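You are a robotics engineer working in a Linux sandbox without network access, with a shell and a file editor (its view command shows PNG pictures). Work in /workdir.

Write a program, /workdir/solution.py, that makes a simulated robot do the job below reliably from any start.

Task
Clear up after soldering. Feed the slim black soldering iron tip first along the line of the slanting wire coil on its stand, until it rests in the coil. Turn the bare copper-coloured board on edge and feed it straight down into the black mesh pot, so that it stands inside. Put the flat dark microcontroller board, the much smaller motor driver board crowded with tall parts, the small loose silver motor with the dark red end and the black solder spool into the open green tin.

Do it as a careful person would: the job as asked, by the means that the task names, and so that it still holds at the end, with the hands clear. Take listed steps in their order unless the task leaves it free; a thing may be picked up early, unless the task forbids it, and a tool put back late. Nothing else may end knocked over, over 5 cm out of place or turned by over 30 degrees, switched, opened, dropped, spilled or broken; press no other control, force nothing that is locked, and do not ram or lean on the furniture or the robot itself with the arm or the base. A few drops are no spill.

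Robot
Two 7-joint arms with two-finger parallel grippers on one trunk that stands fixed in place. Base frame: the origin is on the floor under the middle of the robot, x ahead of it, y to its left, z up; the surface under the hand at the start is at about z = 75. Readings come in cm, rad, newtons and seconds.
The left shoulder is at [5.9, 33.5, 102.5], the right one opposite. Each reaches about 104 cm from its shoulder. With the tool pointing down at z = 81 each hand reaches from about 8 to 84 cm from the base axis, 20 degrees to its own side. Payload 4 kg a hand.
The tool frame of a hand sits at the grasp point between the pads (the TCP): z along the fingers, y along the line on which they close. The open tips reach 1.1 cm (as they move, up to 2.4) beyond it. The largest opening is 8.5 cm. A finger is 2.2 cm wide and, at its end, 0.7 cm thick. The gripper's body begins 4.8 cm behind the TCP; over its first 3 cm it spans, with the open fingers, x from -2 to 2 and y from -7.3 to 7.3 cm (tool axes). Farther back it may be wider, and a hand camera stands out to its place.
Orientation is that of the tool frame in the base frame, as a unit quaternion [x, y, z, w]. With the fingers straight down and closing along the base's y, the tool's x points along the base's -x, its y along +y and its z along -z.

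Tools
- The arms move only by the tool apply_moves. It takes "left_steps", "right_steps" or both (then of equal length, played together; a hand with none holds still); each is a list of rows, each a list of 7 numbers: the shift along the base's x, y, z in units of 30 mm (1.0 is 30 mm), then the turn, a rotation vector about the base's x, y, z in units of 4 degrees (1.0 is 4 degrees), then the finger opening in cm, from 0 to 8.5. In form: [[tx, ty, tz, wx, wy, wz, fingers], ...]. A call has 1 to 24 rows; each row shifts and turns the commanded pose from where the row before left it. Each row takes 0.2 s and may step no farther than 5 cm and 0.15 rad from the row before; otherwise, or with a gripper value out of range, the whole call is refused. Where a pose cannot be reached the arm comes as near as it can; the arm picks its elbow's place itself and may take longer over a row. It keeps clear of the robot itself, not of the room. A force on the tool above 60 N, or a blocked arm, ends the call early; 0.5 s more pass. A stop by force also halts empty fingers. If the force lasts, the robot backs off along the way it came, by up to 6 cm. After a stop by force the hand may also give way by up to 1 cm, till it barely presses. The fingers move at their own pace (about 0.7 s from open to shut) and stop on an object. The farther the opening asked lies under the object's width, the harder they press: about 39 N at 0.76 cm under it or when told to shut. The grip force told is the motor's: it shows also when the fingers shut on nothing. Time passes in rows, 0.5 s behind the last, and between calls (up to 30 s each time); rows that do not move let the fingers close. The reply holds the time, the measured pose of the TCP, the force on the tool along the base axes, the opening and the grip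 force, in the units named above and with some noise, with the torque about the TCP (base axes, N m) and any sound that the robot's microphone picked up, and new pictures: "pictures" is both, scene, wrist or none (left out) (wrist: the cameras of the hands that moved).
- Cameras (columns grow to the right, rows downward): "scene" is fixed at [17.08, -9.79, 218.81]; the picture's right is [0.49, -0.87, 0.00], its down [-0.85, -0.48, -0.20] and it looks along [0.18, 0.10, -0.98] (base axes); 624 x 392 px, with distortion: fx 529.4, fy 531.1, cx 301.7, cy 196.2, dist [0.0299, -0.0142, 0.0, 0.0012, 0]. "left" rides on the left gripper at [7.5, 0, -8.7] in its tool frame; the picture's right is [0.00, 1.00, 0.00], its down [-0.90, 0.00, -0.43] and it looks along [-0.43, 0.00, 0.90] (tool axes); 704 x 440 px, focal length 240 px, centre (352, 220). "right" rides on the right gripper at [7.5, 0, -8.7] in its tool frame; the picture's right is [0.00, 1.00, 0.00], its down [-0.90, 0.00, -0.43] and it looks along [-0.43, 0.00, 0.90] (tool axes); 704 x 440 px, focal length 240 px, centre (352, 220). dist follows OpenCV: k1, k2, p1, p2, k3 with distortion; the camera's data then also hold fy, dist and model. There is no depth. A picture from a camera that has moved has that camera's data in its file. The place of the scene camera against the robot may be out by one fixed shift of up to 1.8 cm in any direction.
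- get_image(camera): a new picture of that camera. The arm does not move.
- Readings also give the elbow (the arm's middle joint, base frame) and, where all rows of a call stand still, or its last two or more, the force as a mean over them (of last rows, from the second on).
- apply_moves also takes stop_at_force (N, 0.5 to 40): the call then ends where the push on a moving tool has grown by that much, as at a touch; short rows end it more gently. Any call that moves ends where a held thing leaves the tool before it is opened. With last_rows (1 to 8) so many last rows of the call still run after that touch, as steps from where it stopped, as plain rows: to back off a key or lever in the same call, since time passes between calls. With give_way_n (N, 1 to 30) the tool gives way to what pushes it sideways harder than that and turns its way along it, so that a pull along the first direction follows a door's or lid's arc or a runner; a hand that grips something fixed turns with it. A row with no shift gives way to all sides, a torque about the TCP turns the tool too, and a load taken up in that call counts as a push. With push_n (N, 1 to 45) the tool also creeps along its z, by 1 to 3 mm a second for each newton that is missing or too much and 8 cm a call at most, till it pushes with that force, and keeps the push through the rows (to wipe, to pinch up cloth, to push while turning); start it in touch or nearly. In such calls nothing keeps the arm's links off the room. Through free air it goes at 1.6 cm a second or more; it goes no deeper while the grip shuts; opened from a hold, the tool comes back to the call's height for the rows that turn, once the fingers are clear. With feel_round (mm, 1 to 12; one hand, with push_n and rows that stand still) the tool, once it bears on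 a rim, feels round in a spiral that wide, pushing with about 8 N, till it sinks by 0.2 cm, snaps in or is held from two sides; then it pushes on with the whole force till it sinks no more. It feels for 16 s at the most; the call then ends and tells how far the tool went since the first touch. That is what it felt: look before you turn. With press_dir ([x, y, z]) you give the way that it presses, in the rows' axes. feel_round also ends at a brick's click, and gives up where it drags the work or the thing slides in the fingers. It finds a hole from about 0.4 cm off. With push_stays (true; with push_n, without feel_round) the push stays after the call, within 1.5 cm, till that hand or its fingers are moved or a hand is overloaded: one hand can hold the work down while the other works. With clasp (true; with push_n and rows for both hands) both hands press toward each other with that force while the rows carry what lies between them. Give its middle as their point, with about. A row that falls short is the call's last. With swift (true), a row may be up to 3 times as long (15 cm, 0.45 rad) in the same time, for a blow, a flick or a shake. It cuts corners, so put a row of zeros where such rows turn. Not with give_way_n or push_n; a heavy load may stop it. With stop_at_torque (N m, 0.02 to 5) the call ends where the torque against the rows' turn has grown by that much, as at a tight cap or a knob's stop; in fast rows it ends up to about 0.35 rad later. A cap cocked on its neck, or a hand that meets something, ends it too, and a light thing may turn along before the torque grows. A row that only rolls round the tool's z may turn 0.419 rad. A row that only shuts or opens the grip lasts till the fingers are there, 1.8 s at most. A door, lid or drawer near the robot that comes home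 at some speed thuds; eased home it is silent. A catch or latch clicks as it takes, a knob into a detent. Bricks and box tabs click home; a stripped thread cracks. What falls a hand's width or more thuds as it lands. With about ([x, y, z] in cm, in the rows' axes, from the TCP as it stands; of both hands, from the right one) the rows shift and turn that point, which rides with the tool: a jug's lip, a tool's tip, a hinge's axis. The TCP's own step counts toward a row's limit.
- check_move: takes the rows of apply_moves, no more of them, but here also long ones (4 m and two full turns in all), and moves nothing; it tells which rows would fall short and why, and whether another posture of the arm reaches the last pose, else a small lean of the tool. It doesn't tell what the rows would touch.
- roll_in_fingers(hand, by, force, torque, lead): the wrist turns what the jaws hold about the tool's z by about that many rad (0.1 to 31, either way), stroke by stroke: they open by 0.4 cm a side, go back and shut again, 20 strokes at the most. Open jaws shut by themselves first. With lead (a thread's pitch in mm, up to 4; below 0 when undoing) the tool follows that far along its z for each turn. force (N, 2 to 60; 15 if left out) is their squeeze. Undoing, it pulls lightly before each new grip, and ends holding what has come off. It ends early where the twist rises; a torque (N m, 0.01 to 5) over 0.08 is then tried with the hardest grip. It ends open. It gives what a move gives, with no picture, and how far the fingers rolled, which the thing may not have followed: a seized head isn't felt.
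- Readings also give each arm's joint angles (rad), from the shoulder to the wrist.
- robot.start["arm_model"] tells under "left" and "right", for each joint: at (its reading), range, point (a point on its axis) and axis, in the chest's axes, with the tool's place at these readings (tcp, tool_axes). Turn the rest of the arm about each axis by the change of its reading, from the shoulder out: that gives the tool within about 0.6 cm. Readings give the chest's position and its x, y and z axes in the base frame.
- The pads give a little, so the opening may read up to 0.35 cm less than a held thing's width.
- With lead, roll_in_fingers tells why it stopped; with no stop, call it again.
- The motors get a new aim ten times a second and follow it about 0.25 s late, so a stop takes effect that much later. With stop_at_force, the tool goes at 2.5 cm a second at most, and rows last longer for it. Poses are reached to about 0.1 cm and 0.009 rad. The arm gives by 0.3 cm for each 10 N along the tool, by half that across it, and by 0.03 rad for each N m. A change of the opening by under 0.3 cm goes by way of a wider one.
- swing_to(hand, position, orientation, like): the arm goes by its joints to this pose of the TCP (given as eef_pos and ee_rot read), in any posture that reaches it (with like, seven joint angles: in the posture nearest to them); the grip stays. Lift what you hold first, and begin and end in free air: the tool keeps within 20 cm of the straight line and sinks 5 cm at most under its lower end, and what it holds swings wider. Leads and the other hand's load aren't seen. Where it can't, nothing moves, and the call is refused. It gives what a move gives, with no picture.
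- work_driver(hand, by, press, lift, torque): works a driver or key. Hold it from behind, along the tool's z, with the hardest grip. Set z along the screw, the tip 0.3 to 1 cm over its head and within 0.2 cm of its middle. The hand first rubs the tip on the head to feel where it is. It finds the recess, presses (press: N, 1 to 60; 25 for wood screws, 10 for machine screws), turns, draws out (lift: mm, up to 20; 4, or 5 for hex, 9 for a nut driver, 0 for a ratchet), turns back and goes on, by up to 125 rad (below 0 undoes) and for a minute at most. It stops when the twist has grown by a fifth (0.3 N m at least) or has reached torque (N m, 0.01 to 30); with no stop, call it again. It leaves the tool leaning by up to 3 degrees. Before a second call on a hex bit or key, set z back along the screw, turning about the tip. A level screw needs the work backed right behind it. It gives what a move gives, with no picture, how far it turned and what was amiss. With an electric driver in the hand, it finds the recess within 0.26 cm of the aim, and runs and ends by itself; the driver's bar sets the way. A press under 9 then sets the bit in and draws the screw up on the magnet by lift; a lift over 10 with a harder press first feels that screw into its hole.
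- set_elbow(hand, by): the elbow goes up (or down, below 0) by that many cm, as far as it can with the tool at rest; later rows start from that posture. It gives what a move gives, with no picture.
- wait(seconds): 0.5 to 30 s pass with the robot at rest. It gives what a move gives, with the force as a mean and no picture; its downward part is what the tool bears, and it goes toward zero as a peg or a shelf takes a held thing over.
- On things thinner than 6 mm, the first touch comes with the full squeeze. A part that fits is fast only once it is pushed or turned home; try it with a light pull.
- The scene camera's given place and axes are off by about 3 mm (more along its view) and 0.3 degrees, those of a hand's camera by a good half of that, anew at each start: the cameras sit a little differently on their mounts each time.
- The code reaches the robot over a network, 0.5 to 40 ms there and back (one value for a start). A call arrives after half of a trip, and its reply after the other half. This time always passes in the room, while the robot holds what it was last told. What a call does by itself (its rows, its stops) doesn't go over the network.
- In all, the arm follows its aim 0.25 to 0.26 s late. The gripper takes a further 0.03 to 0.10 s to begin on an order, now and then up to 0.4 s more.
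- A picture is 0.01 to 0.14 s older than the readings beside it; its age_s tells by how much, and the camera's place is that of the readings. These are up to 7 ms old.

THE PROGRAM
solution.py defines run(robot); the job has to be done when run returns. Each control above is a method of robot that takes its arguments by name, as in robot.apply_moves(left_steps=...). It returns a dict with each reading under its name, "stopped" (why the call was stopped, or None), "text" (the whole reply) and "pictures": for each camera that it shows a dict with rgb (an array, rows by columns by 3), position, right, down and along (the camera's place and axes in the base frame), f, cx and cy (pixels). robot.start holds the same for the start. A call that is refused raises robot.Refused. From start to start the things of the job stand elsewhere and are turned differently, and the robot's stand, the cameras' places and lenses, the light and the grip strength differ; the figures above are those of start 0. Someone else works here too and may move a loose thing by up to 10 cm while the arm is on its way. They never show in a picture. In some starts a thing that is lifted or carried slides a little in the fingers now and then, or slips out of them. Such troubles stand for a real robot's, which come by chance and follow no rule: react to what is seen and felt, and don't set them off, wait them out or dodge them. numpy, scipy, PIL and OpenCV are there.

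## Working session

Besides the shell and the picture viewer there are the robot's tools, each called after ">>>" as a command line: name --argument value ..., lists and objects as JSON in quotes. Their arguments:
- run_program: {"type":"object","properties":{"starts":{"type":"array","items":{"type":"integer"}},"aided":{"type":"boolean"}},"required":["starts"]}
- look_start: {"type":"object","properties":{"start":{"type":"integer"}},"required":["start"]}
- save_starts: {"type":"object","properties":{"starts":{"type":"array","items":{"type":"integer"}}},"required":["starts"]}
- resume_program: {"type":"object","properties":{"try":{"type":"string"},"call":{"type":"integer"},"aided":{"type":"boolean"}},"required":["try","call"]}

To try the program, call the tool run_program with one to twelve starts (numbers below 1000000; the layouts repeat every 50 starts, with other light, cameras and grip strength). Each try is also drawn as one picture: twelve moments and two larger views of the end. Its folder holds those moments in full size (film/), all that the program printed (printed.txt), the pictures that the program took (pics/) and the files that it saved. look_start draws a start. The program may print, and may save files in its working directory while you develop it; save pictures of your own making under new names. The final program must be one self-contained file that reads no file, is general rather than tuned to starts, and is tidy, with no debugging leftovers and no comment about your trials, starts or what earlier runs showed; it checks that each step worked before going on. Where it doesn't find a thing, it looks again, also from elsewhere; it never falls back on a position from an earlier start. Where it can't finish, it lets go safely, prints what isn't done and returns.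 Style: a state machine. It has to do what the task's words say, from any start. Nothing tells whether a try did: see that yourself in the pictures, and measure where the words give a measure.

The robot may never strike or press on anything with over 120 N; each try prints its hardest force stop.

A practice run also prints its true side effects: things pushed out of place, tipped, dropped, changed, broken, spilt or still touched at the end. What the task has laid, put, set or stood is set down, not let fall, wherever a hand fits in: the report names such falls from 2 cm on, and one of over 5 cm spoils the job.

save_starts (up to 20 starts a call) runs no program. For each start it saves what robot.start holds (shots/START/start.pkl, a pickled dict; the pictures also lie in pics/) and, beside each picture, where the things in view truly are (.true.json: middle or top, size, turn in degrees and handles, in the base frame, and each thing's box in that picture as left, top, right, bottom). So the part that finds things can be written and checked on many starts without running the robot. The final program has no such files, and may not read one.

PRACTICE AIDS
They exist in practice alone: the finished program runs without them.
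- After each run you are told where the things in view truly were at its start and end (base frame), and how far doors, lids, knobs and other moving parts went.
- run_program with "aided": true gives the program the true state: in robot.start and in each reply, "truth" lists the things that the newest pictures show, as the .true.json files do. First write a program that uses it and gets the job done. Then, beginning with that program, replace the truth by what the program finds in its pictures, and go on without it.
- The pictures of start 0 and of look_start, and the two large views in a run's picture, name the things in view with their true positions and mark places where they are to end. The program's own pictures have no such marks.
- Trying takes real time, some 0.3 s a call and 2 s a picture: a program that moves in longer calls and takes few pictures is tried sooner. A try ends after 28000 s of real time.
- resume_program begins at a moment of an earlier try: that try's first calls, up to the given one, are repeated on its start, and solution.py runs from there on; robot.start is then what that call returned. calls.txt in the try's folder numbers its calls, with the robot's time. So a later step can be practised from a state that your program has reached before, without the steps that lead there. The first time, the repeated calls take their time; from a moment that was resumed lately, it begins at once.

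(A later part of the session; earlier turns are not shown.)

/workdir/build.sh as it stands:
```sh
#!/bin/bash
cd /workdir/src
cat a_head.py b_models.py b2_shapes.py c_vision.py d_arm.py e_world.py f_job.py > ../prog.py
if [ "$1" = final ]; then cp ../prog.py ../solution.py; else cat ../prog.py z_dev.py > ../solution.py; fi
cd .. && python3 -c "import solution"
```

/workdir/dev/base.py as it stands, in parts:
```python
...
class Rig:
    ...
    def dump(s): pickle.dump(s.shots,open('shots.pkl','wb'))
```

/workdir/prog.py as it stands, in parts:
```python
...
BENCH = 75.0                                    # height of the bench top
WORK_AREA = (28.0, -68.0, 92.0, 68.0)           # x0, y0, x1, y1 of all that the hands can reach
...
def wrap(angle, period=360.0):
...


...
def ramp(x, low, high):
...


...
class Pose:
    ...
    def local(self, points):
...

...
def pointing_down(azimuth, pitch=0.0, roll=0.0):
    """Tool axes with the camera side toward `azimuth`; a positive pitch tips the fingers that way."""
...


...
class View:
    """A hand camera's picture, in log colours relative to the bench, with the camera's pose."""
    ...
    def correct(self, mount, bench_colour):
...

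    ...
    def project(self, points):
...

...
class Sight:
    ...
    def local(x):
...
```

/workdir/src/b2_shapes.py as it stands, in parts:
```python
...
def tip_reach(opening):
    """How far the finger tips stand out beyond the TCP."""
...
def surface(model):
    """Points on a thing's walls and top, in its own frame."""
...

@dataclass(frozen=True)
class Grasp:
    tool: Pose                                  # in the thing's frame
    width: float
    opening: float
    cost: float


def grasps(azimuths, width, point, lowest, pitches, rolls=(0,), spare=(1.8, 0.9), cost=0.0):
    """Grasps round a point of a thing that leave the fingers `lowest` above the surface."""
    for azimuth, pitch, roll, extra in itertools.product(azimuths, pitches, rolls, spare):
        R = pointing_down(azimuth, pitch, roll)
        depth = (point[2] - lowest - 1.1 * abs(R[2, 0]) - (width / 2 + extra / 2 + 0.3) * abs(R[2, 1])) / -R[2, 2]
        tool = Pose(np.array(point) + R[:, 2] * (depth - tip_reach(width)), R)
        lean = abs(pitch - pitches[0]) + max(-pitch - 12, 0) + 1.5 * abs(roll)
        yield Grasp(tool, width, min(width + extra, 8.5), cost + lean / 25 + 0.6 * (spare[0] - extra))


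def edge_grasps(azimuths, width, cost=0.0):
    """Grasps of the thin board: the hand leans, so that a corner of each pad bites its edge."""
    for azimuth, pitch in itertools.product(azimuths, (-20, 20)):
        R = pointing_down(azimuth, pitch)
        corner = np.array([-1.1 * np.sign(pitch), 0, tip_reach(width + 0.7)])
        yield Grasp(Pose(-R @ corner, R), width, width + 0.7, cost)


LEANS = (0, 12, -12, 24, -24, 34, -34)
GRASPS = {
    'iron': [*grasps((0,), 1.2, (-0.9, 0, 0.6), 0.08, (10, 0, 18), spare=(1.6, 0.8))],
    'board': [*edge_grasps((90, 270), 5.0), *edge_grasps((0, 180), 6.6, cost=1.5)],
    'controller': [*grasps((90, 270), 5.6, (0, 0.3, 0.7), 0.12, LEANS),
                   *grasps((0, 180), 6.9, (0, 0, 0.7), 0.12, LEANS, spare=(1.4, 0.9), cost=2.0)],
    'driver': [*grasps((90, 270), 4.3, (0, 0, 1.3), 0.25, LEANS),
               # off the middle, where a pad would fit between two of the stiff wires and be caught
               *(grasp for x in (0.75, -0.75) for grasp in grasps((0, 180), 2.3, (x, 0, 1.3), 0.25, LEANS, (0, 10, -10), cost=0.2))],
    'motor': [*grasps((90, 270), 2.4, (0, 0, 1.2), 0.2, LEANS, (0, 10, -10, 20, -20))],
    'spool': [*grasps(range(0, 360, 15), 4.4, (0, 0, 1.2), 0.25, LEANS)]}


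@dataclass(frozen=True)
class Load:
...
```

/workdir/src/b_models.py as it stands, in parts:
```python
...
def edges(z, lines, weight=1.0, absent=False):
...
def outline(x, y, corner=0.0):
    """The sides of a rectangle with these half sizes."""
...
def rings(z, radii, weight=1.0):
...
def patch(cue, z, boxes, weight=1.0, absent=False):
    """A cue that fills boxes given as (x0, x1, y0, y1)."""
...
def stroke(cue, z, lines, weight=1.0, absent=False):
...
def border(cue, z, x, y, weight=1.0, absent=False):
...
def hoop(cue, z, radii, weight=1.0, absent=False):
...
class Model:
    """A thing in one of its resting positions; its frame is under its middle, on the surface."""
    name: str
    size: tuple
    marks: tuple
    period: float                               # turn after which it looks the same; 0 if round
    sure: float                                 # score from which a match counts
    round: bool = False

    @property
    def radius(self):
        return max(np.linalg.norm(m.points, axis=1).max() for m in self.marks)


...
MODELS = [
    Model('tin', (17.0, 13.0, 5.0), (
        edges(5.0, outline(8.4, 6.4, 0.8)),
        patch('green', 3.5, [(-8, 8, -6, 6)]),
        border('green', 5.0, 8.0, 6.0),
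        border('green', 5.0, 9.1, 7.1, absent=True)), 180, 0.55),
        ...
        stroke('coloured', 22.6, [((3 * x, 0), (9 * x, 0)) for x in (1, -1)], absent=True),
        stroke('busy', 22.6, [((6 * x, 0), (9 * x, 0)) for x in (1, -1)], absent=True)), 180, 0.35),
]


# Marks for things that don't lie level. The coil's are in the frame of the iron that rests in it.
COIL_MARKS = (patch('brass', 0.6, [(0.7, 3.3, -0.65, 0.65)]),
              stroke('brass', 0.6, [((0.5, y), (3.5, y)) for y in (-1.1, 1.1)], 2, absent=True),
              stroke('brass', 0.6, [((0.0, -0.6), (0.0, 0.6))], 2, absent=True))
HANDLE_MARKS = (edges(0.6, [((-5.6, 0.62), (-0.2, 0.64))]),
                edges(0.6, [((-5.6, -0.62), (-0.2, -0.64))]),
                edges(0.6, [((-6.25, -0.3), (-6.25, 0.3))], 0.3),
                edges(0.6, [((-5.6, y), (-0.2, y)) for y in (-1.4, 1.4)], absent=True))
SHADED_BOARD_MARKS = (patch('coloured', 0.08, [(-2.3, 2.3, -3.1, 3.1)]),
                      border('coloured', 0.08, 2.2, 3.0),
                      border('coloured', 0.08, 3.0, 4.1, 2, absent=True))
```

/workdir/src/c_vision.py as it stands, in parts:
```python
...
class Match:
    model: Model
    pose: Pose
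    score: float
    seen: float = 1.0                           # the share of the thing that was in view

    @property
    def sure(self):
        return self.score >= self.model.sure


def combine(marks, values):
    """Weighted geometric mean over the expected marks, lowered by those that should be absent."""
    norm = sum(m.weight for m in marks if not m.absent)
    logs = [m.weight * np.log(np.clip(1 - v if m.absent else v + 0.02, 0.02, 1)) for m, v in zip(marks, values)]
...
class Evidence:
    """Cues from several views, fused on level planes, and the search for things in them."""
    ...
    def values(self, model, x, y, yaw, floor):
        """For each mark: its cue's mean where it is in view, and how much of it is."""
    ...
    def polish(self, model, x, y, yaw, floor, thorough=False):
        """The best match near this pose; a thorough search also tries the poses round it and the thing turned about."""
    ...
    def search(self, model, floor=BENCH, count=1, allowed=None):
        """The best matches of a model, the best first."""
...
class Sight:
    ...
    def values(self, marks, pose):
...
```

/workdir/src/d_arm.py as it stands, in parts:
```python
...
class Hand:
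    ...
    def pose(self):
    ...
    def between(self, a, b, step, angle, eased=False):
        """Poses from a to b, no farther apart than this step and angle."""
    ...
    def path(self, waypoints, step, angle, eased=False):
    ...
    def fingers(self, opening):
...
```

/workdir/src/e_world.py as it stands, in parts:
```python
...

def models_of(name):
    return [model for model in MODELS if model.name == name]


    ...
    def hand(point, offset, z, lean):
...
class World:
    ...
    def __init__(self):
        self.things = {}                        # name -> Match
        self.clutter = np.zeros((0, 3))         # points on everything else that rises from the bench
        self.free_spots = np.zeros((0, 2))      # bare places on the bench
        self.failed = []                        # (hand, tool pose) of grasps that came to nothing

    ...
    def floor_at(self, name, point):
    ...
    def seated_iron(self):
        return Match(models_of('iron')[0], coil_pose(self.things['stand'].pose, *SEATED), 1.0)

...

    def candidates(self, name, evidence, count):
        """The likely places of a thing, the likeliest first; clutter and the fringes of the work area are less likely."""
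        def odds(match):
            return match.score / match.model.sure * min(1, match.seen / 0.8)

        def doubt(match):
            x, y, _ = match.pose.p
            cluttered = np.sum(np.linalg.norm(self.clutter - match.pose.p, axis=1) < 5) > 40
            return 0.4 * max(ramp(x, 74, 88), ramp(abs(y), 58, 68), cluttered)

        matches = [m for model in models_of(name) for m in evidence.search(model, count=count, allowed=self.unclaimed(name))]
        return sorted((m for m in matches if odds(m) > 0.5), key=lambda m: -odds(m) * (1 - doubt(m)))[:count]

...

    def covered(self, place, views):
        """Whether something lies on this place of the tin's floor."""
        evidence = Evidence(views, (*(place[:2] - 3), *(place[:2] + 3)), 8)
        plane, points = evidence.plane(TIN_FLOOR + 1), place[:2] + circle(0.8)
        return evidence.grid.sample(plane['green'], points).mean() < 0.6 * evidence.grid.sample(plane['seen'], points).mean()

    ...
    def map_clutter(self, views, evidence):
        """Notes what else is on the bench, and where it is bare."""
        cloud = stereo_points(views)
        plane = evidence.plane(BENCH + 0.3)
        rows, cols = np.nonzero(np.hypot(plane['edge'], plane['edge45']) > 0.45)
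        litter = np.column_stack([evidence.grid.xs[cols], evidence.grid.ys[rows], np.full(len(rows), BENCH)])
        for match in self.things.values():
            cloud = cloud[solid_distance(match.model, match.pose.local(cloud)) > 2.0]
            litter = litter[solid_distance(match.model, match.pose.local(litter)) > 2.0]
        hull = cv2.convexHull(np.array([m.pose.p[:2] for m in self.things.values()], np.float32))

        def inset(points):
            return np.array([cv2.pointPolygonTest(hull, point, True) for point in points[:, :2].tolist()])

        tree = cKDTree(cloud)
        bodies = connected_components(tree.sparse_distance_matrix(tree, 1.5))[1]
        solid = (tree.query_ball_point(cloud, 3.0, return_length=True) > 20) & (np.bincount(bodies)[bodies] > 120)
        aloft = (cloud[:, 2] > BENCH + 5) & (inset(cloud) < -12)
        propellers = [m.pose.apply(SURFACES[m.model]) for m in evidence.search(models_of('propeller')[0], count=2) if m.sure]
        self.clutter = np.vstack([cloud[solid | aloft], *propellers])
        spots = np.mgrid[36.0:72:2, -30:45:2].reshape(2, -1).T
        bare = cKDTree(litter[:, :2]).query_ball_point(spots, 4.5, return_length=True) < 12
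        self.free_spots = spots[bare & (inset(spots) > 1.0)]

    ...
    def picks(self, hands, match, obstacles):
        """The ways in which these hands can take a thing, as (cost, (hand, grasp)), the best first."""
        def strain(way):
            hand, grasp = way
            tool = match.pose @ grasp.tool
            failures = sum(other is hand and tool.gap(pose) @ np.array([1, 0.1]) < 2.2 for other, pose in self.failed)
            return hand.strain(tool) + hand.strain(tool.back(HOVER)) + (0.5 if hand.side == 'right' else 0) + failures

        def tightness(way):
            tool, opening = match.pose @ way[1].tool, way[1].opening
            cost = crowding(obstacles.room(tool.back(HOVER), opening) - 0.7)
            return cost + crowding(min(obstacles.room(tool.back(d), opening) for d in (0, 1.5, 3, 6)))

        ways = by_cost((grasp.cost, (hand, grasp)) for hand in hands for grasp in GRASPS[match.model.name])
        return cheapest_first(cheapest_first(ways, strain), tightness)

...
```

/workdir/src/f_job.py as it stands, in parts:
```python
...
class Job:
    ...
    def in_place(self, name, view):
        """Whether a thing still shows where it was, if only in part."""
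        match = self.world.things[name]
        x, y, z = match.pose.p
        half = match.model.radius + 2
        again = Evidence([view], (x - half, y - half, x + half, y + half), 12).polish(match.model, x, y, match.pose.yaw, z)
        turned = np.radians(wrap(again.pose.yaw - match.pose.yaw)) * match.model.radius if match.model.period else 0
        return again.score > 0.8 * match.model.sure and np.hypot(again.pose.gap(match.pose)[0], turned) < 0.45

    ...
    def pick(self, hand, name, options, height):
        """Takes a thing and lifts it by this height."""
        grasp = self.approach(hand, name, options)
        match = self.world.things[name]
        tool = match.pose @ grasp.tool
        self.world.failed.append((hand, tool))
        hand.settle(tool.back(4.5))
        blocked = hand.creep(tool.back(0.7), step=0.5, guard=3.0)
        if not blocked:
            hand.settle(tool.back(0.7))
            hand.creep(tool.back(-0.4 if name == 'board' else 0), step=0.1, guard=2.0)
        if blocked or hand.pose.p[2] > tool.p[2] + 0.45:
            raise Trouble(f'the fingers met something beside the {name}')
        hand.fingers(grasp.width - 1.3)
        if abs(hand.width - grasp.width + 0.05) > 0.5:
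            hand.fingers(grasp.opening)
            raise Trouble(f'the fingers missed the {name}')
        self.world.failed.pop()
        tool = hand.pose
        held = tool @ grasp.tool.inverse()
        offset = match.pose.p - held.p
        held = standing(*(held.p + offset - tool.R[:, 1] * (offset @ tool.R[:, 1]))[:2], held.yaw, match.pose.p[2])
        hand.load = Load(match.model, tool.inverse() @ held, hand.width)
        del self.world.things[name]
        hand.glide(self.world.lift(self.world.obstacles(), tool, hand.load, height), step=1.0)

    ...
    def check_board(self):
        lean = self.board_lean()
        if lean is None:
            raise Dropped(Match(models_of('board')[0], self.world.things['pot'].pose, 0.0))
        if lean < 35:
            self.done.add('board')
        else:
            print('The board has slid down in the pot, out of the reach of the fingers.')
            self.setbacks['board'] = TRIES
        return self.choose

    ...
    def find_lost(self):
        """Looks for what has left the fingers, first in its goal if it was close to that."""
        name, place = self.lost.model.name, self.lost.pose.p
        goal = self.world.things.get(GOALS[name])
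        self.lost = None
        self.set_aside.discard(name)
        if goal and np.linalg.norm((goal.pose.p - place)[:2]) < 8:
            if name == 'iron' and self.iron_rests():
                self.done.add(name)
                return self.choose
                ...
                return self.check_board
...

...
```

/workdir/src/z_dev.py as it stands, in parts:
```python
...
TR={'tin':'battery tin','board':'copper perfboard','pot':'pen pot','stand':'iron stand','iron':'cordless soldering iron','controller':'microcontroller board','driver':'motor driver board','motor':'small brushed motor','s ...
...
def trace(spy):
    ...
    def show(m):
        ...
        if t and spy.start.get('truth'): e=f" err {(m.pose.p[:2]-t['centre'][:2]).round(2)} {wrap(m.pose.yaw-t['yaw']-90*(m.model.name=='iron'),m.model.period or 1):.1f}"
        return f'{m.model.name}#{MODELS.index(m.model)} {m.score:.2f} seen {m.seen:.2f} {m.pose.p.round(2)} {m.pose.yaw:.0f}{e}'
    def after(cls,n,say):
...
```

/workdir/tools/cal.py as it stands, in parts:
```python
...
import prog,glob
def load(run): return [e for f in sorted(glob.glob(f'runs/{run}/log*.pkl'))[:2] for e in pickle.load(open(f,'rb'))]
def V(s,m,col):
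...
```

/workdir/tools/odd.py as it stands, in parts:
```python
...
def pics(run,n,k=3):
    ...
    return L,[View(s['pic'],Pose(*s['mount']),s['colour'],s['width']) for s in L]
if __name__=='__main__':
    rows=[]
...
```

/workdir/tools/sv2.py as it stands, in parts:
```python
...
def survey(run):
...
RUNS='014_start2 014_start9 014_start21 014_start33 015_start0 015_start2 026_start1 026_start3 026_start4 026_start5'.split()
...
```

View /workdir/v/zoom.png

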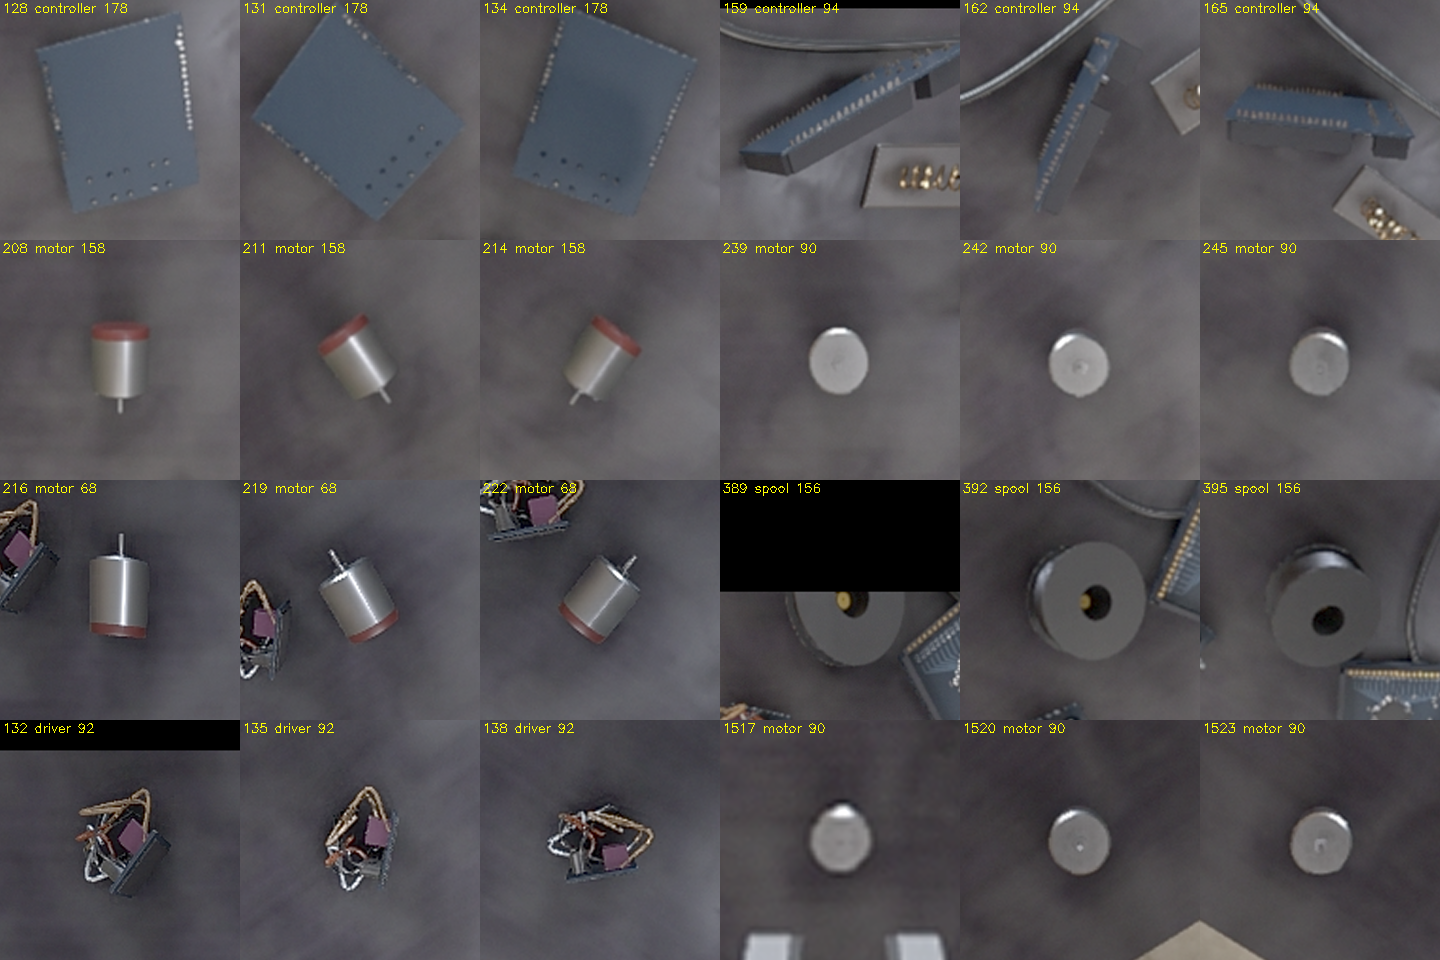

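```bash
cd /workdir; python3 - <<'E'
from tools.ed import *
sub('b_models.py',"""    round: bool = False
""","""    round: bool = False
    tumbled: bool = False                       # whether it only comes to lie like this by a fall
""")
sub('b_models.py',"""        stroke('busy', 22.6, [((6 * x, 0), (9 * x, 0)) for x in (1, -1)], absent=True)), 180, 0.35),
""","""        stroke('busy', 22.6, [((6 * x, 0), (9 * x, 0)) for x in (1, -1)], absent=True)), 180, 0.35),
    Model('controller', (5.6, 6.9, 1.4), (      # on its back
        edges(1.2, outline(2.8, 3.45)),
        patch('blue', 1.2, [(-2.5, 2.5, -3.2, 3.2)]),
        patch('busy', 1.2, [(-1.8, 1.8, -1.8, 1.8)], 2, absent=True),
        border('blue', 1.2, 3.3, 3.95, 2, absent=True)), 180, 0.45, tumbled=True),
    Model('driver', (4.4, 4.4, 2.4), (          # on its side
        hoop('busy', 1.5, (0.4, 0.8, 1.2), 2),
        hoop('brass', 1.5, (0.4, 0.8, 1.2, 1.6), 0.3),
        hoop('white', 1.5, (0.4, 0.8, 1.2, 1.6), 0.3),
        hoop('busy', 1.5, (2.5, 3.0), 6, absent=True)), 0, 0.36, round=True, tumbled=True),
    Model('motor', (2.4, 2.4, 2.8), (           # on its end
        rings(2.7, (1.15,)),
        hoop('white', 2.7, (0.4, 0.8)),
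        hoop('busy', 2.7, (0.6,), absent=True),
        hoop('white', 2.7, (1.7, 2.0), 3, absent=True)), 0, 0.55, round=True, tumbled=True),
    Model('spool', (4.6, 4.6, 3.4), (           # on its head
        rings(2.3, (2.1,), 2),
        rings(2.3, (0.55,)),
        hoop('busy', 2.3, (1.1, 1.5), 3, absent=True),
        hoop('coloured', 2.3, (1.1, 1.5), 3, absent=True)), 0, 0.3, round=True, tumbled=True),
""")
between('b2_shapes.py','@dataclass(frozen=True)\nclass Grasp','@dataclass(frozen=True)\nclass Load','''@dataclass(frozen=True)
class Grasp:
    tool: Pose                                  # in the thing's frame
    width: float
    opening: float
    cost: float
    slack: float = 0.5                          # by how much the width may turn out otherwise


def grasps(azimuths, width, point, lowest, pitches, rolls=(0,), spare=(1.8, 0.9), cost=0.0, slack=0.5):
    """Grasps round a point of a thing that leave the fingers `lowest` above the surface."""
    for azimuth, pitch, roll, extra in itertools.product(azimuths, pitches, rolls, spare):
        R = pointing_down(azimuth, pitch, roll)
        depth = (point[2] - lowest - 1.1 * abs(R[2, 0]) - (width / 2 + extra / 2 + 0.3) * abs(R[2, 1])) / -R[2, 2]
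        tool = Pose(np.array(point) + R[:, 2] * (depth - tip_reach(width)), R)
        lean = abs(pitch - pitches[0]) + max(-pitch - 12, 0) + 1.5 * abs(roll)
        yield Grasp(tool, width, min(width + extra, 8.5), cost + lean / 25 + 0.6 * (spare[0] - extra), slack)


def edge_grasps(azimuths, width, cost=0.0):
    """Grasps of the thin board: the hand leans, so that a corner of each pad bites its edge."""
    for azimuth, pitch in itertools.product(azimuths, (-20, 20)):
        R = pointing_down(azimuth, pitch)
        corner = np.array([-1.1 * np.sign(pitch), 0, tip_reach(width + 0.7)])
        yield Grasp(Pose(-R @ corner, R), width, width + 0.7, cost)


@functools.cache
def grasps_of(model):
    leans, all_round = (0, 12, -12, 24, -24, 34, -34), range(0, 360, 15)
    if model.tumbled and model.round:
        width, spare, slack = {'driver': (3.2, 3.0, 1.5), 'motor': (2.4, 1.8, 0.5), 'spool': (4.4, 2.4, 1.0)}[model.name]
        return [*grasps(all_round, width, (0, 0, 1.2), 0.25, leans, spare=(spare, spare - 0.9), slack=slack)]
    return [*itertools.chain(*{
        'iron': [grasps((0,), 1.2, (-0.9, 0, 0.6), 0.08, (10, 0, 18), spare=(1.6, 0.8))],
        'board': [edge_grasps((90, 270), 5.0), edge_grasps((0, 180), 6.6, cost=1.5)],
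        'controller': [grasps((90, 270), 5.6, (0, 0.3, 0.7), 0.12, leans),
                       grasps((0, 180), 6.9, (0, 0, 0.7), 0.12, leans, spare=(1.4, 0.9), cost=2.0)],
        # From the side it is taken off its middle, where a pad would be caught between two of its stiff wires.
        'driver': [grasps((90, 270), 4.3, (0, 0, 1.3), 0.25, leans),
                   *(grasps((0, 180), 2.3, (x, 0, 1.3), 0.25, leans, (0, 10, -10), cost=0.4) for x in (0.75, -0.75))],
        'motor': [grasps((90, 270), 2.4, (0, 0, 1.2), 0.2, leans, (0, 10, -10, 20, -20))],
        'spool': [grasps(all_round, 4.4, (0, 0, 1.2), 0.25, leans)]}[model.name])]


''')
sub('e_world.py',"GRASPS[match.model.name]","grasps_of(match.model)")
sub('e_world.py','''def models_of(name):
    return [model for model in MODELS if model.name == name]
''','''def model_of(name):
    return next(model for model in MODELS if model.name == name)
''')
sub('e_world.py',"models_of('iron')[0]","model_of('iron')")
sub('e_world.py',"models_of('propeller')[0]","model_of('propeller')")
sub('f_job.py',"models_of('board')[0]","model_of('board')")
sub('e_world.py','''        self.free_spots = np.zeros((0, 2))      # bare places on the bench
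''','''        self.litter = np.zeros((0, 2))          # and on the outlines of all else that lies on it
        self.free_spots = np.zeros((0, 2))      # bare places on the bench
        self.fallen = set()                     # names of the things that may have tumbled
''')
between('e_world.py','    def candidates(self','    def covered(self','''    def matches(self, name, evidence, floor, count, within=lambda xs, ys: True):
        """Matches for a thing in each of its resting positions; a tumbled one counts only where the bench was bare."""
        unclaimed = self.unclaimed(name)
        for model in MODELS:
            if model.name == name and (name in self.fallen or not model.tumbled):
                found = evidence.search(model, floor, count, lambda xs, ys: unclaimed(xs, ys) & within(xs, ys))
                yield from (m for m in found if not model.tumbled or np.sum(np.hypot(*(self.litter - m.pose.p[:2]).T) < 2.5) < 40)

    def candidates(self, name, evidence, count):
        """The likely places of a thing, the likeliest first; clutter and the fringes of the work area are less likely."""
        def odds(match):
            return match.odds * min(1, match.seen / 0.8)

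        def doubt(match):
            x, y, _ = match.pose.p
            cluttered = np.sum(np.linalg.norm(self.clutter - match.pose.p, axis=1) < 5) > 40
            return 0.4 * max(ramp(x, 74, 88), ramp(abs(y), 58, 68), cluttered)

        likely = [match for match in self.matches(name, evidence, BENCH, count) if odds(match) > 0.5]
        return sorted(likely, key=lambda match: -odds(match) * (1 - doubt(match)))[:count]

    def spot(self, name, views, around, radius):
        """The best match for a thing within this radius."""
        half = radius + model_of(name).radius + 1.5
        evidence = Evidence(views, (*(around[:2] - half), *(around[:2] + half)), 14 if radius < 5 else 8)
        rough = self.matches(name, evidence, self.floor_at(name, around), 1, lambda xs, ys: np.hypot(xs - around[0], ys - around[1]) < radius)
        found = [evidence.polish(m.model, *m.pose.p[:2], m.pose.yaw, self.floor_at(name, m.pose.p), thorough=True) for m in rough]
        return max((m for m in found if m.seen > 0.45), key=lambda m: (m.sure and not m.model.tumbled, m.odds), default=None)

''')
sub('e_world.py',"""        spots = np.mgrid[36.0:72:2, -30:45:2].reshape(2, -1).T
        bare = cKDTree(litter[:, :2])""","""        self.litter = litter[:, :2]
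        spots = np.mgrid[36.0:72:2, -30:45:2].reshape(2, -1).T
        bare = cKDTree(self.litter)""")
sub('c_vision.py','''    @property
    def sure(self):
        return self.score >= self.model.sure
''','''    @property
    def odds(self):
        return self.score / self.model.sure

    @property
    def sure(self):
        return self.odds >= 1
''')
sub('f_job.py',"""        hand.fingers(grasp.width - 1.3)
        if abs(hand.width - grasp.width + 0.05) > 0.5:""","""        hand.fingers(grasp.width - grasp.slack - 0.8)
        if abs(hand.width - grasp.width + 0.05) > grasp.slack:""")
sub('f_job.py',"""        self.set_aside.discard(name)
        if goal and""","""        self.set_aside.discard(name)
        self.world.fallen.add(name)
        if goal and""")
sub('f_job.py',"again.score > 0.8 * match.model.sure and","again.odds > 0.8 and")
E
./build.sh; grep -n "models_of\|GRASPS" src/*.py tools/plan.py; cat > tools/odd2.py <<'E'
from tools.odd import *
for run,n,name in CASES:
    L,V=pics(run,n); t=L[-1]['truth'][TR[name]]; c=np.array(t['centre']); m0=[m for m in MODELS if m.name==name and m.tumbled][0]
    for vs in (V[1:],V[-1:],V[-2:-1]):
        E=Evidence(vs,(*(c[:2]-18),*(c[:2]+18)),12); r=E.search(m0,count=3)
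        m=min(r,key=lambda m:np.linalg.norm(m.pose.p[:2]-c[:2]))
        print(name,t.get('tilt'),len(vs),[(round(m.score,2),round(float(np.linalg.norm(m.pose.p[:2]-c[:2])),2)) for m in r],np.round(E.values(m0,*m.pose.p[:2],m.pose.yaw,BENCH)[0],2))
E
python3 -m tools.odd2
```

```text
tools/plan.py:13:    m=models_of('propeller')[0]; return np.vstack([c,standing(63.9,58.5,28.5).apply(SURFACES[m])])
tools/plan.py:18:    for n in TR: W.things[n]=Match(models_of(n)[0],standing(*tpose(T,n)),1)
controller 178 2 [(0.71, 0.1), (0.27, 2.05), (0.18, 3.6)] [0.48 0.99 0.   0.  ]
controller 178 1 [(0.71, 0.12), (0.17, 4.96), (0.17, 3.78)] [0.49 0.99 0.   0.  ]
controller 178 1 [(0.73, 0.1), (0.19, 3.68), (0.15, 5.01)] [0.51 0.99 0.   0.  ]
controller 94 2 [(0.21, 0.77), (0.14, 2.99), (0.14, 3.31)] [0.28 0.24 0.23 0.02]
controller 94 1 [(0.24, 1.17), (0.21, 2.89), (0.14, 3.0)] [0.31 0.27 0.19 0.05]
controller 94 1 [(0.18, 0.85), (0.14, 3.62), (0.13, 3.33)] [0.28 0.18 0.24 0.01]
motor 158 2 [(0.36, 0.24), (0.18, 12.17), (0.14, 6.8)] [0.45 0.52 0.48 0.  ]
motor 158 1 [(0.42, 0.19), (0.19, 11.93), (0.17, 6.69)] [0.46 0.51 0.31 0.  ]
motor 158 1 [(0.33, 0.23), (0.15, 17.26), (0.12, 7.06)] [0.39 0.51 0.5  0.  ]
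motor 90 2 [(0.89, 0.11), (0.24, 11.82), (0.2, 9.43)] [0.93 0.82 0.   0.  ]
motor 90 1 [(0.8, 0.08), (0.22, 11.24), (0.17, 7.23)] [0.92 0.66 0.   0.  ]
motor 90 1 [(0.98, 0.12), (0.28, 11.77), (0.28, 9.43)] [0.94 0.98 0.   0.  ]
motor 68 2 [(0.39, 0.26), (0.27, 13.36), (0.24, 19.85)] [0.47 0.57 0.45 0.01]
motor 68 1 [(0.42, 0.26), (0.27, 12.92), (0.24, 19.85)] [0.46 0.5  0.26 0.01]
motor 68 1 [(0.35, 0.29), (0.27, 13.31), (0.25, 8.47)] [0.5  0.64 0.64 0.01]
spool 156 2 [(0.52, 0.57), (0.21, 5.94), (0.18, 10.39)] [0.41 0.73 0.   0.  ]
spool 156 1 [(0.5, 0.75), (0.26, 5.94), (0.21, 5.69)] [0.35 0.87 0.   0.  ]
spool 156 1 [(0.66, 0.53), (0.28, 10.43), (0.25, 5.96)] [0.65 0.62 0.   0.  ]
driver 92 2 [(0.56, 0.27), (0.27, 17.82), (0.24, 18.0)] [0.79 0.28 0.07 0.  ]
driver 92 1 [(0.59, 0.06), (0.24, 17.93), (0.23, 14.98)] [0.82 0.31 0.08 0.  ]
driver 92 1 [(0.56, 0.15), (0.27, 17.92), (0.23, 18.31)] [0.8  0.28 0.07 0.  ]
motor 90 2 [(0.95, 0.14), (0.33, 18.44), (0.33, 14.31)] [0.95 0.91 0.   0.  ]
motor 90 1 [(0.97, 0.13), (0.33, 18.44), (0.25, 6.67)] [0.95 0.96 0.   0.  ]
motor 90 1 [(0.93, 0.15), (0.33, 14.31), (0.26, 18.26)] [0.95 0.87 0.   0.  ]
```

```bash
cd /workdir; python3 - <<'E'
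from tools.ed import *
sub('b_models.py',"0, 0.36, round=True, tumbled=True","0, 0.4, round=True, tumbled=True")
sub('b_models.py',"0, 0.55, round=True, tumbled=True","0, 0.58, round=True, tumbled=True")
sub('b_models.py',"0, 0.3, round=True, tumbled=True","0, 0.38, round=True, tumbled=True")
E
sed -i "s/models_of(\([a-z']*\))\[0\]/model_of(\1)/" tools/plan.py; ./build.sh; ls -d runs/*/log00.pkl | tr '\n' ' '; cat tools/sv2.py | head -30; df -h /workdir | tail -1; grep -h "survey [a-z]*#" runs/02[67]*/printed.txt | awk '{print $2,$3}' | sort | awk '{a[$1]=a[$1]" "$2} END{for(k in a) print k,a[k]}'; echo; grep -h "spot r2.5 v1" runs/02[67]*/printed.txt | awk '{print $5,$6}' | sort | awk '{a[$1]=a[$1]" "$2} END{for(k in a) print k,a[k]}' | cut -c1-400
```

```text
runs/015_start0/log00.pkl runs/015_start2/log00.pkl runs/016_start2/log00.pkl runs/017_start2/log00.pkl runs/018_start2/log00.pkl runs/019_start2/log00.pkl runs/020_start2/log00.pkl runs/021_start2/log00.pkl runs/022_start2/log00.pkl runs/023_start2/log00.pkl runs/024_start2/log00.pkl runs/025_start2/log00.pkl runs/026_start1/log00.pkl runs/026_start3/log00.pkl runs/026_start4/log00.pkl runs/026_start5/log00.pkl runs/027_start57/log00.pkl runs/027_start58/log00.pkl runs/027_start72/log00.pkl runs/027_start80/log00.pkl runs/027_start84/log00.pkl runs/027_start87/log00.pkl runs/032_start132/log00.pkl runs/032_start182/log00.pkl runs/032_start82/log00.pkl # survey views of runs, cached
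from tools.eye import *
import glob
def survey(run):
    f=f'/workdir/dev/sv_{run}.pkl'
    if not os.path.exists(f):
        L=log(run) if run<'026' else pickle.load(open(f'/workdir/runs/{run}/log00.pkl','rb')); S=[s for s in L if s['tag']=='survey']
        out=[]
        for cam in ('left','right'):
            M=[s for s in S if s['cam']==cam]; last=[s for s in L if s['cam']==cam][-1]
            out+=[dict(pic=pk(s['pic']),cam=cam,colour=last['colour'],mount=last['mount'],width=s['width']) for s in M if s['pic']['position'][2]>114][:16]
        pickle.dump((out,S[-1]['truth']),open(f,'wb'))
    out,T=pickle.load(open(f,'rb')); V=[]
    for s in out:
        p=dict(s['pic']); p['rgb']=cv2.imdecode(p['png'],1); V.append(View(p,Pose(np.zeros(3)),s['colour'],s['width'])); V[-1].mount=Pose(*s['mount']); V[-1].colour=s['colour']
    return V,T
def shiftof(T): return np.array(T[TR['iron']]['centre'][:2])-(38.8,-8.8)
RUNS='014_start2 014_start9 014_start21 014_start33 015_start0 015_start2 026_start1 026_start3 026_start4 026_start5'.split()
def pk(p):
    p=dict(p)
    if 'rgb' in p: p['png']=cv2.imencode('.png',p.pop('rgb'))[1]
    return p
/dev/vda        252G  3.9G   78G   5% /
stand#3  0.62 0.63 0.63 0.63 0.64 0.66 0.67 0.69 0.71 0.75
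motor#7  0.52 0.52 0.59 0.60 0.60 0.61 0.68 0.68 0.70 0.73
controller#5  0.31 0.39 0.42 0.44 0.45 0.46 0.46 0.46 0.46 0.50
pot#2  0.55 0.57 0.58 0.58 0.58 0.59 0.61 0.63 0.64 0.64
driver#6  0.38 0.46 0.46 0.47 0.53 0.55 0.57 0.57 0.62 0.62
board#1  0.77 0.88 0.88 0.89 0.92 0.92 0.93 0.93 0.94 0.97
spool#8  0.72 0.77 0.77 0.79 0.79 0.81 0.81 0.81 0.82 0.83
iron#4  0.34 0.34 0.39 0.39 0.41 0.41 0.42 0.44 0.51 0.54
tin#0  0.83 0.83 0.83 0.84 0.86 0.86 0.87 0.88 0.90 0.90

motor#7  0.44 0.46 0.47 0.48 0.50 0.52 0.53 0.58 0.59 0.61 0.62 0.64 0.64 0.65 0.66 0.66 0.67 0.68 0.71 0.71 0.72 0.73 0.74 0.78 0.79 0.80
controller#5  0.53 0.54 0.55 0.57 0.61 0.61 0.64 0.65 0.66 0.66 0.66 0.67 0.67 0.68 0.68 0.68 0.69 0.69 0.69 0.69 0.69 0.69 0.70 0.70 0.70 0.70 0.70 0.71 0.71 0.72 0.73 0.73 0.73 0.74 0.74 0.75 0.75 0.76 0.76 0.76 0.77 0.77
None                                                                                      
pot#2  0.55 0.58 0.58 0.61 0.62 0.63 0.63 0.64 0.65 0.65
driver#6  0.16 0.17 0.18 0.19 0.19 0.20 0.20 0.21 0.22 0.45 0.55 0.62 0.64 0.64 0.67 0.70 0.71 0.71 0.71 0.72 0.72 0.72 0.73 0.73 0.74 0.76 0.76 0.77 0.77 0.78 0.78 0.79 0.81
board#1  0.82 0.96 0.97 0.97 0.98 0.98 0.98 0.98 0.98 0.98 0.98 0.98 0.98 0.98 0.99 0.99 0.99 0.99 0.99 0.99 0.99 0.99 0.99 0.99 0.99 0.99 0.99 0.99 0.99 0.99 0.99 0.99 0.99 0.99 0.99 0.99 0.99 0.99 0.99 0.99 0.99 0.99 0.99 0.99 0.99
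spool#8  0.24 0.24 0.24 0.24 0.24 0.25 0.25 0.25 0.25 0.25 0.25 0.25 0.25 0.25 0.26 0.26 0.26 0.26 0.26 0.26 0.26 0.27 0.27 0.27 0.27 0.27 0.27 0.27 0.27 0.28 0.28 0.28 0.28 0.28 0.28 0.28 0.29 0.29 0.29 0.29 0.29 0.30 0.31 0.31 0.33 0.33 0.44 0.69 0.71 0.72 0.72 0.72 0.73 0.73 0.74 0.75 0.75 0.75 0.75 0.76 0.76 0.76 0.76 0.76 0.76 0.76 0.76 0.76 0.76 0.77 0.77 0.77 0.77 0.77 0.77 0.77 0.77 0.78 0
iron#4  0.26 0.27 0.59 0.60 0.60 0.63 0.64 0.64 0.65 0.66 0.67 0.68 0.69 0.69 0.70 0.70 0.70 0.71 0.71 0.72 0.72 0.73 0.73 0.73 0.73 0.75 0.75 0.75 0.76 0.77
tin#0  0.77 0.81 0.82 0.83 0.83 0.83 0.83 0.84 0.84 0.85 0.86 0.86 0.86 0.86 0.87 0.87 0.87 0.87 0.87 0.87 0.87 0.88 0.88 0.88 0.88 0.88 0.88 0.88 0.88 0.89 0.89 0.89 0.89 0.89 0.89 0.90 0.91 0.91 0.91 0.92 0.92 0.93 0.93 0.93 0.95 0.96 0.96 0.96 0.96 0.97 0.97
```

```bash
cd /workdir; cat > tools/m1.py <<'E'
# close views of the motor, cached
from tools.eye import *
import glob
def cases():
    f='/workdir/dev/motor.pkl'
    if not os.path.exists(f):
        out=[]
        for run in sorted(glob.glob('/workdir/runs/02[67]*')+glob.glob('/workdir/runs/03[2-9]*')):
            got=[]
            for g in sorted(glob.glob(run+'/log*.pkl')):
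                for s in pickle.load(open(g,'rb')):
                    t=s['truth'].get(TR['motor'])
                    if not t or s['load'] or s['pic']['position'][2]>103 or t['centre'][2]>76.7 or 80<t.get('tilt',0)<100: continue
                    p=dict(s['pic']); c=np.array(t['centre']); d=c-p['position']; z=d@p['along']; u,v=240*(d@p['right'])/z,240*(d@p['down'])/z
                    if z>0 and abs(u)<110 and -90<v<20 and -d[2]/np.linalg.norm(d)>0.8: got.append((run[-11:],s))
            out+=got[::max(1,len(got)//7)]
        pickle.dump(out,open(f,'wb'))
    for run,s in pickle.load(open(f,'rb')):
        s['pic']['rgb']=cv2.imdecode(s['pic']['png'],1); yield run,s,View(s['pic'],Pose(*s['mount']),s['colour'],s['width'])
if __name__=='__main__':
    m0=model_of('motor'); R=[]
    for run,s,v in cases():
        t=s['truth'][TR['motor']]; c=np.array(t['centre']); fl=75.4 if c[2]>76.35 else 75
        E=Evidence([v],(*(c[:2]-6),*(c[:2]+6)),14); m=E.polish(m0,*c[:2],t['yaw'],fl,True)
        vals=E.values(m0,*m.pose.p[:2],m.pose.yaw,fl)[0]
        u=v.project(c); k=240/v.pose.local(c)[2]*3; M=np.array([[70/k,0,70-u[0]*70/k],[0,70/k,70-u[1]*70/k]])
        im=cv2.warpAffine((np.clip(s['pic']['rgb']/255.,0,1)**0.6*255).astype(np.uint8)[:,:,::-1],M,(140,140),flags=cv2.INTER_CUBIC); cv2.putText(im,f"{m.score:.2f}",(2,12),0,0.42,(0,255,255))
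        R.append((m.score,run,s['n'],fl,np.round(vals,2),(m.pose.p[:2]-c[:2]).round(2),round(wrap(m.pose.yaw-t['yaw'],180)),im))
    R.sort(key=lambda r:r[0]); print(len(R),np.percentile([r[0] for r in R],[0,10,50,90]).round(2))
    for r in R[:22]: print(round(r[0],2),*r[1:-1])
    ims=[r[-1] for r in R[:30]]; cv2.imwrite('v/zoom.png',np.vstack([np.hstack(ims[i:i+10]) for i in range(0,30,10)]))
E
python3 -m tools.m1
```

```text
73 [0.29 0.43 0.55 0.74]
0.29 /026_start1 1337 75.4 [0.24 0.35 0.36 0.12 0.02] [ 0.07 -0.4 ] 7
0.32 /026_start1 241 75.4 [0.27 0.35 0.38 0.15 0.01] [-0.   -0.09] 0
0.35 027_start72 620 75.4 [0.23 0.42 0.45 0.24 0.  ] [-0.02 -0.06] 0
0.39 /026_start3 1184 75 [0.72 0.28 0.73 0.   0.01] [-0.   -0.09] 1
0.4 /026_start3 802 75 [0.75 0.34 0.68 0.   0.01] [ 0.01 -0.1 ] 2
0.41 /026_start3 420 75 [0.73 0.35 0.72 0.   0.01] [-0.02 -0.08] 1
0.43 027_start58 329 75.4 [0.32 0.46 0.4  0.75 0.  ] [-0.11  0.05] -1
0.43 /026_start3 674 75 [0.68 0.43 0.79 0.   0.01] [ 0.01 -0.13] -3
0.44 027_start80 307 75.4 [0.45 0.74 0.27 0.13 0.  ] [-0.   -0.03] 10
0.44 027_start72 557 75 [0.55 0.47 0.55 0.08 0.04] [ 0.13 -0.12] 0
0.45 027_start80 310 75.4 [0.45 0.82 0.27 0.11 0.  ] [-0.01  0.04] 9
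0.46 /026_start1 219 75 [0.63 0.52 0.4  0.11 0.02] [-0.12 -0.07] 1
0.46 /026_start3 929 75 [0.71 0.42 0.73 0.02 0.01] [ 0.03 -0.16] -1
0.47 027_start72 527 75 [0.74 0.38 0.55 0.1  0.03] [ 0.12 -0.12] 3
0.47 027_start58 332 75.4 [0.36 0.49 0.46 0.7  0.  ] [-0.09 -0.04] 0
0.48 /026_start3 547 75 [0.75 0.46 0.68 0.02 0.01] [ 0.01 -0.09] 1
0.48 32_start132 168 75 [0.45 0.53 0.33 0.75 0.04] [ 0.11 -0.17] 11
0.48 32_start182 190 75 [0.46 0.57 0.44 0.39 0.06] [0.07 0.  ] -1
0.48 /026_start3 1057 75 [0.75 0.49 0.66 0.02 0.01] [-0.02 -0.07] 2
0.48 027_start72 554 75 [0.73 0.47 0.7  0.03 0.02] [ 0.14 -0.14] 2
0.48 32_start132 199 75 [0.41 0.45 0.58 0.52 0.02] [0.07 0.08] 1
0.49 32_start132 175 75 [0.63 0.42 0.58 0.15 0.01] [0.01 0.08] 0
```

View /workdir/v/zoom.png

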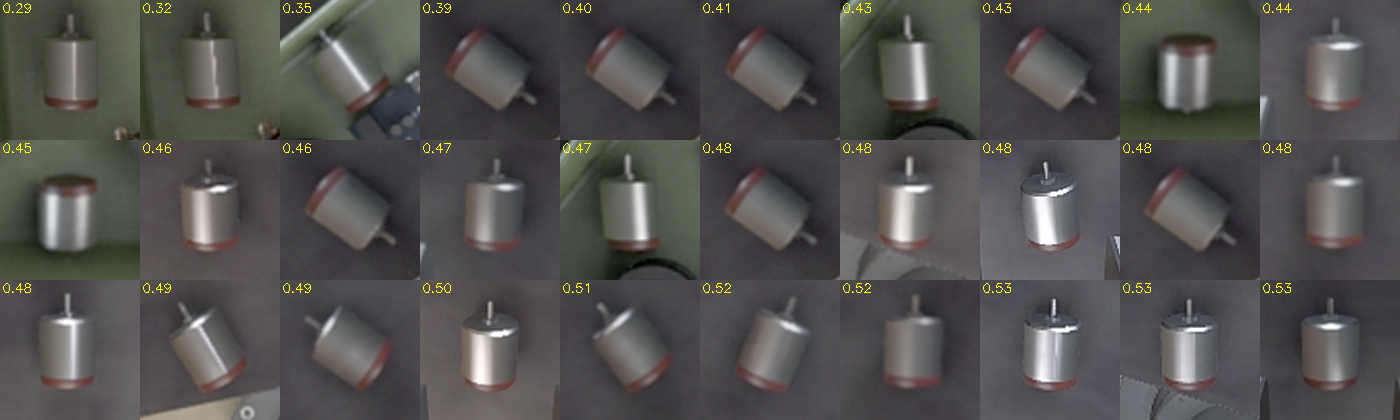

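```bash
cd /workdir; sed -i "s/^RUNS=.*/RUNS='014_start2 014_start9 014_start21 014_start33 015_start0 015_start2 026_start1 026_start3 026_start4 026_start5 027_start57 027_start58 027_start72 027_start80 027_start84 027_start87 032_start82 032_start132 032_start182'.split()/" tools/sv2.py; cat > tools/m2.py <<'E'
from tools.m1 import *
from tools.sv2 import survey,RUNS
from multiprocessing import Pool
m0=model_of('motor'); side=m0.marks[0]; red=m0.marks[2]; ab=m0.marks[4]
def M(*marks): return replace(m0,marks=marks)
shaft=edges(1.5,[((x,1.7),(x,2.2)) for x in (-0.13,0.13)],0.3)
core=lambda w,h=0.6: patch('white',2.05,[(-h,h,-0.9,1.25)],w)
nocol=patch('coloured',2.05,[(-0.8,0.8,-0.6,1.1)],1.5,absent=True)
nored=patch('red',2.05,[(-2.4,-1.7,-1.6,-0.9),(1.7,2.4,-1.6,-0.9),(-1,1,-2.8,-2.1),(-0.8,0.8,-0.5,1.1)],3,absent=True)
noedge=edges(1.5,[((x,-1.3),(x,1.3)) for x in (-2.0,2.0)],1,absent=True)
nocross=edges(2.05,[((-0.9,y),(0.9,y)) for y in (-0.3,0.2,0.7)],1,absent=True)
V={'old':m0,
 'noshaft':M(side,m0.marks[1],red,ab),
 'core':M(side,core(0.8),replace(red,weight=1.0),ab),
 'core+sh':M(side,core(0.8),replace(red,weight=1.0),shaft,ab),
 'core+sh+nr':M(side,core(0.8),replace(red,weight=1.0),shaft,ab,nored),
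 'all':M(side,core(0.8),replace(red,weight=1.0),shaft,ab,nored,nocol,nocross),
 'all-sh':M(side,core(0.8),replace(red,weight=1.0),ab,nored,nocol,nocross),
}
def one(run):
    Vs,T=survey(run)
    for v in Vs: v.correct(v.mount,v.colour)
    E=Evidence(Vs,WORK_AREA,6); c=np.array(T[TR['motor']]['centre']); out={}
    for k,m in V.items():
        r=E.search(m,count=3); d=[np.linalg.norm(x.pose.p[:2]-c[:2]) for x in r]
        out[k]=(max([x.score for x,e in zip(r,d) if e<1.5],default=0),max(x.score*min(1,x.seen/0.8) for x,e in zip(r,d) if e>1.5))
    return out
def close(a):
    run,s,v=a; t=s['truth'][TR['motor']]; c=np.array(t['centre']); fl=75.4 if c[2]>76.35 else 75
    E=Evidence([v],(*(c[:2]-18),*(c[:2]+18)),12); out={}
    for k,m in V.items():
        x=E.polish(m,*c[:2],t['yaw'],fl,True); f=E.search(m,fl,1,lambda xs,ys:np.hypot(xs-c[0],ys-c[1])>3)
        out[k]=(x.score,f[0].score*(f[0].seen>0.45),np.linalg.norm(x.pose.p[:2]-c[:2]),abs(wrap(x.pose.yaw-t['yaw'],180)),fl)
    return out
if __name__=='__main__':
    with Pool(2) as P: S=P.map(one,RUNS,1); C=P.map(close,list(cases()))
    for k in V:
        s=np.array([x[k] for x in S]); c=np.array([x[k] for x in C]); b=c[:,4]==75
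        print(k.ljust(11),'survey true',np.sort(s[:,0])[:4],'false',np.sort(s[:,1])[-4:],'| bench',np.sort(c[b,0])[:3],'tin',np.sort(c[~b,0])[:3],'false',np.sort(c[:,1])[-3:],'err',np.percentile(c[b,2],[50,100]),np.percentile(c[b,3],[50,100]))
E
time python3 -m tools.m2
```

```text
old         survey true [0.43 0.46 0.5  0.51] false [0.35 0.36 0.37 0.37] | bench [0.4  0.41 0.42] tin [0.32 0.38 0.4 ] false [0.33 0.35 0.37] err [0.12 0.43] [1.15 9.94]
noshaft     survey true [0.47 0.5  0.54 0.56] false [0.34 0.34 0.35 0.35] | bench [0.46 0.47 0.48] tin [0.37 0.4  0.44] false [0.36 0.39 0.39] err [0.12 0.55] [ 1.04 12.61]
core        survey true [0.5  0.54 0.55 0.55] false [0.38 0.4  0.4  0.4 ] | bench [0.49 0.51 0.52] tin [0.43 0.48 0.5 ] false [0.39 0.39 0.41] err [0.12 0.23] [1.04 8.22]
core+sh     survey true [0.4  0.45 0.48 0.5 ] false [0.39 0.42 0.42 0.42] | bench [0.52 0.53 0.54] tin [0.42 0.42 0.44] false [0.39 0.39 0.42] err [0.13 0.45] [0.62 8.5 ]
core+sh+nr  survey true [0.38 0.43 0.45 0.48] false [0.31 0.31 0.31 0.32] | bench [0.52 0.53 0.54] tin [0.42 0.42 0.44] false [0.36 0.36 0.38] err [0.12 0.32] [0.64 8.64]
all         survey true [0.38 0.41 0.45 0.48] false [0.31 0.31 0.31 0.32] | bench [0.51 0.53 0.54] tin [0.39 0.42 0.42] false [0.31 0.31 0.33] err [0.13 0.3 ] [0.59 8.64]
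all-sh      survey true [0.46 0.49 0.51 0.53] false [0.3 0.3 0.3 0.3] | bench [0.49 0.51 0.52] tin [0.4  0.45 0.45] false [0.36 0.36 0.38] err [0.13 0.35] [ 0.98 11.31]
real	4m55.393s
user	8m40.829s
sys	0m16.096s
```

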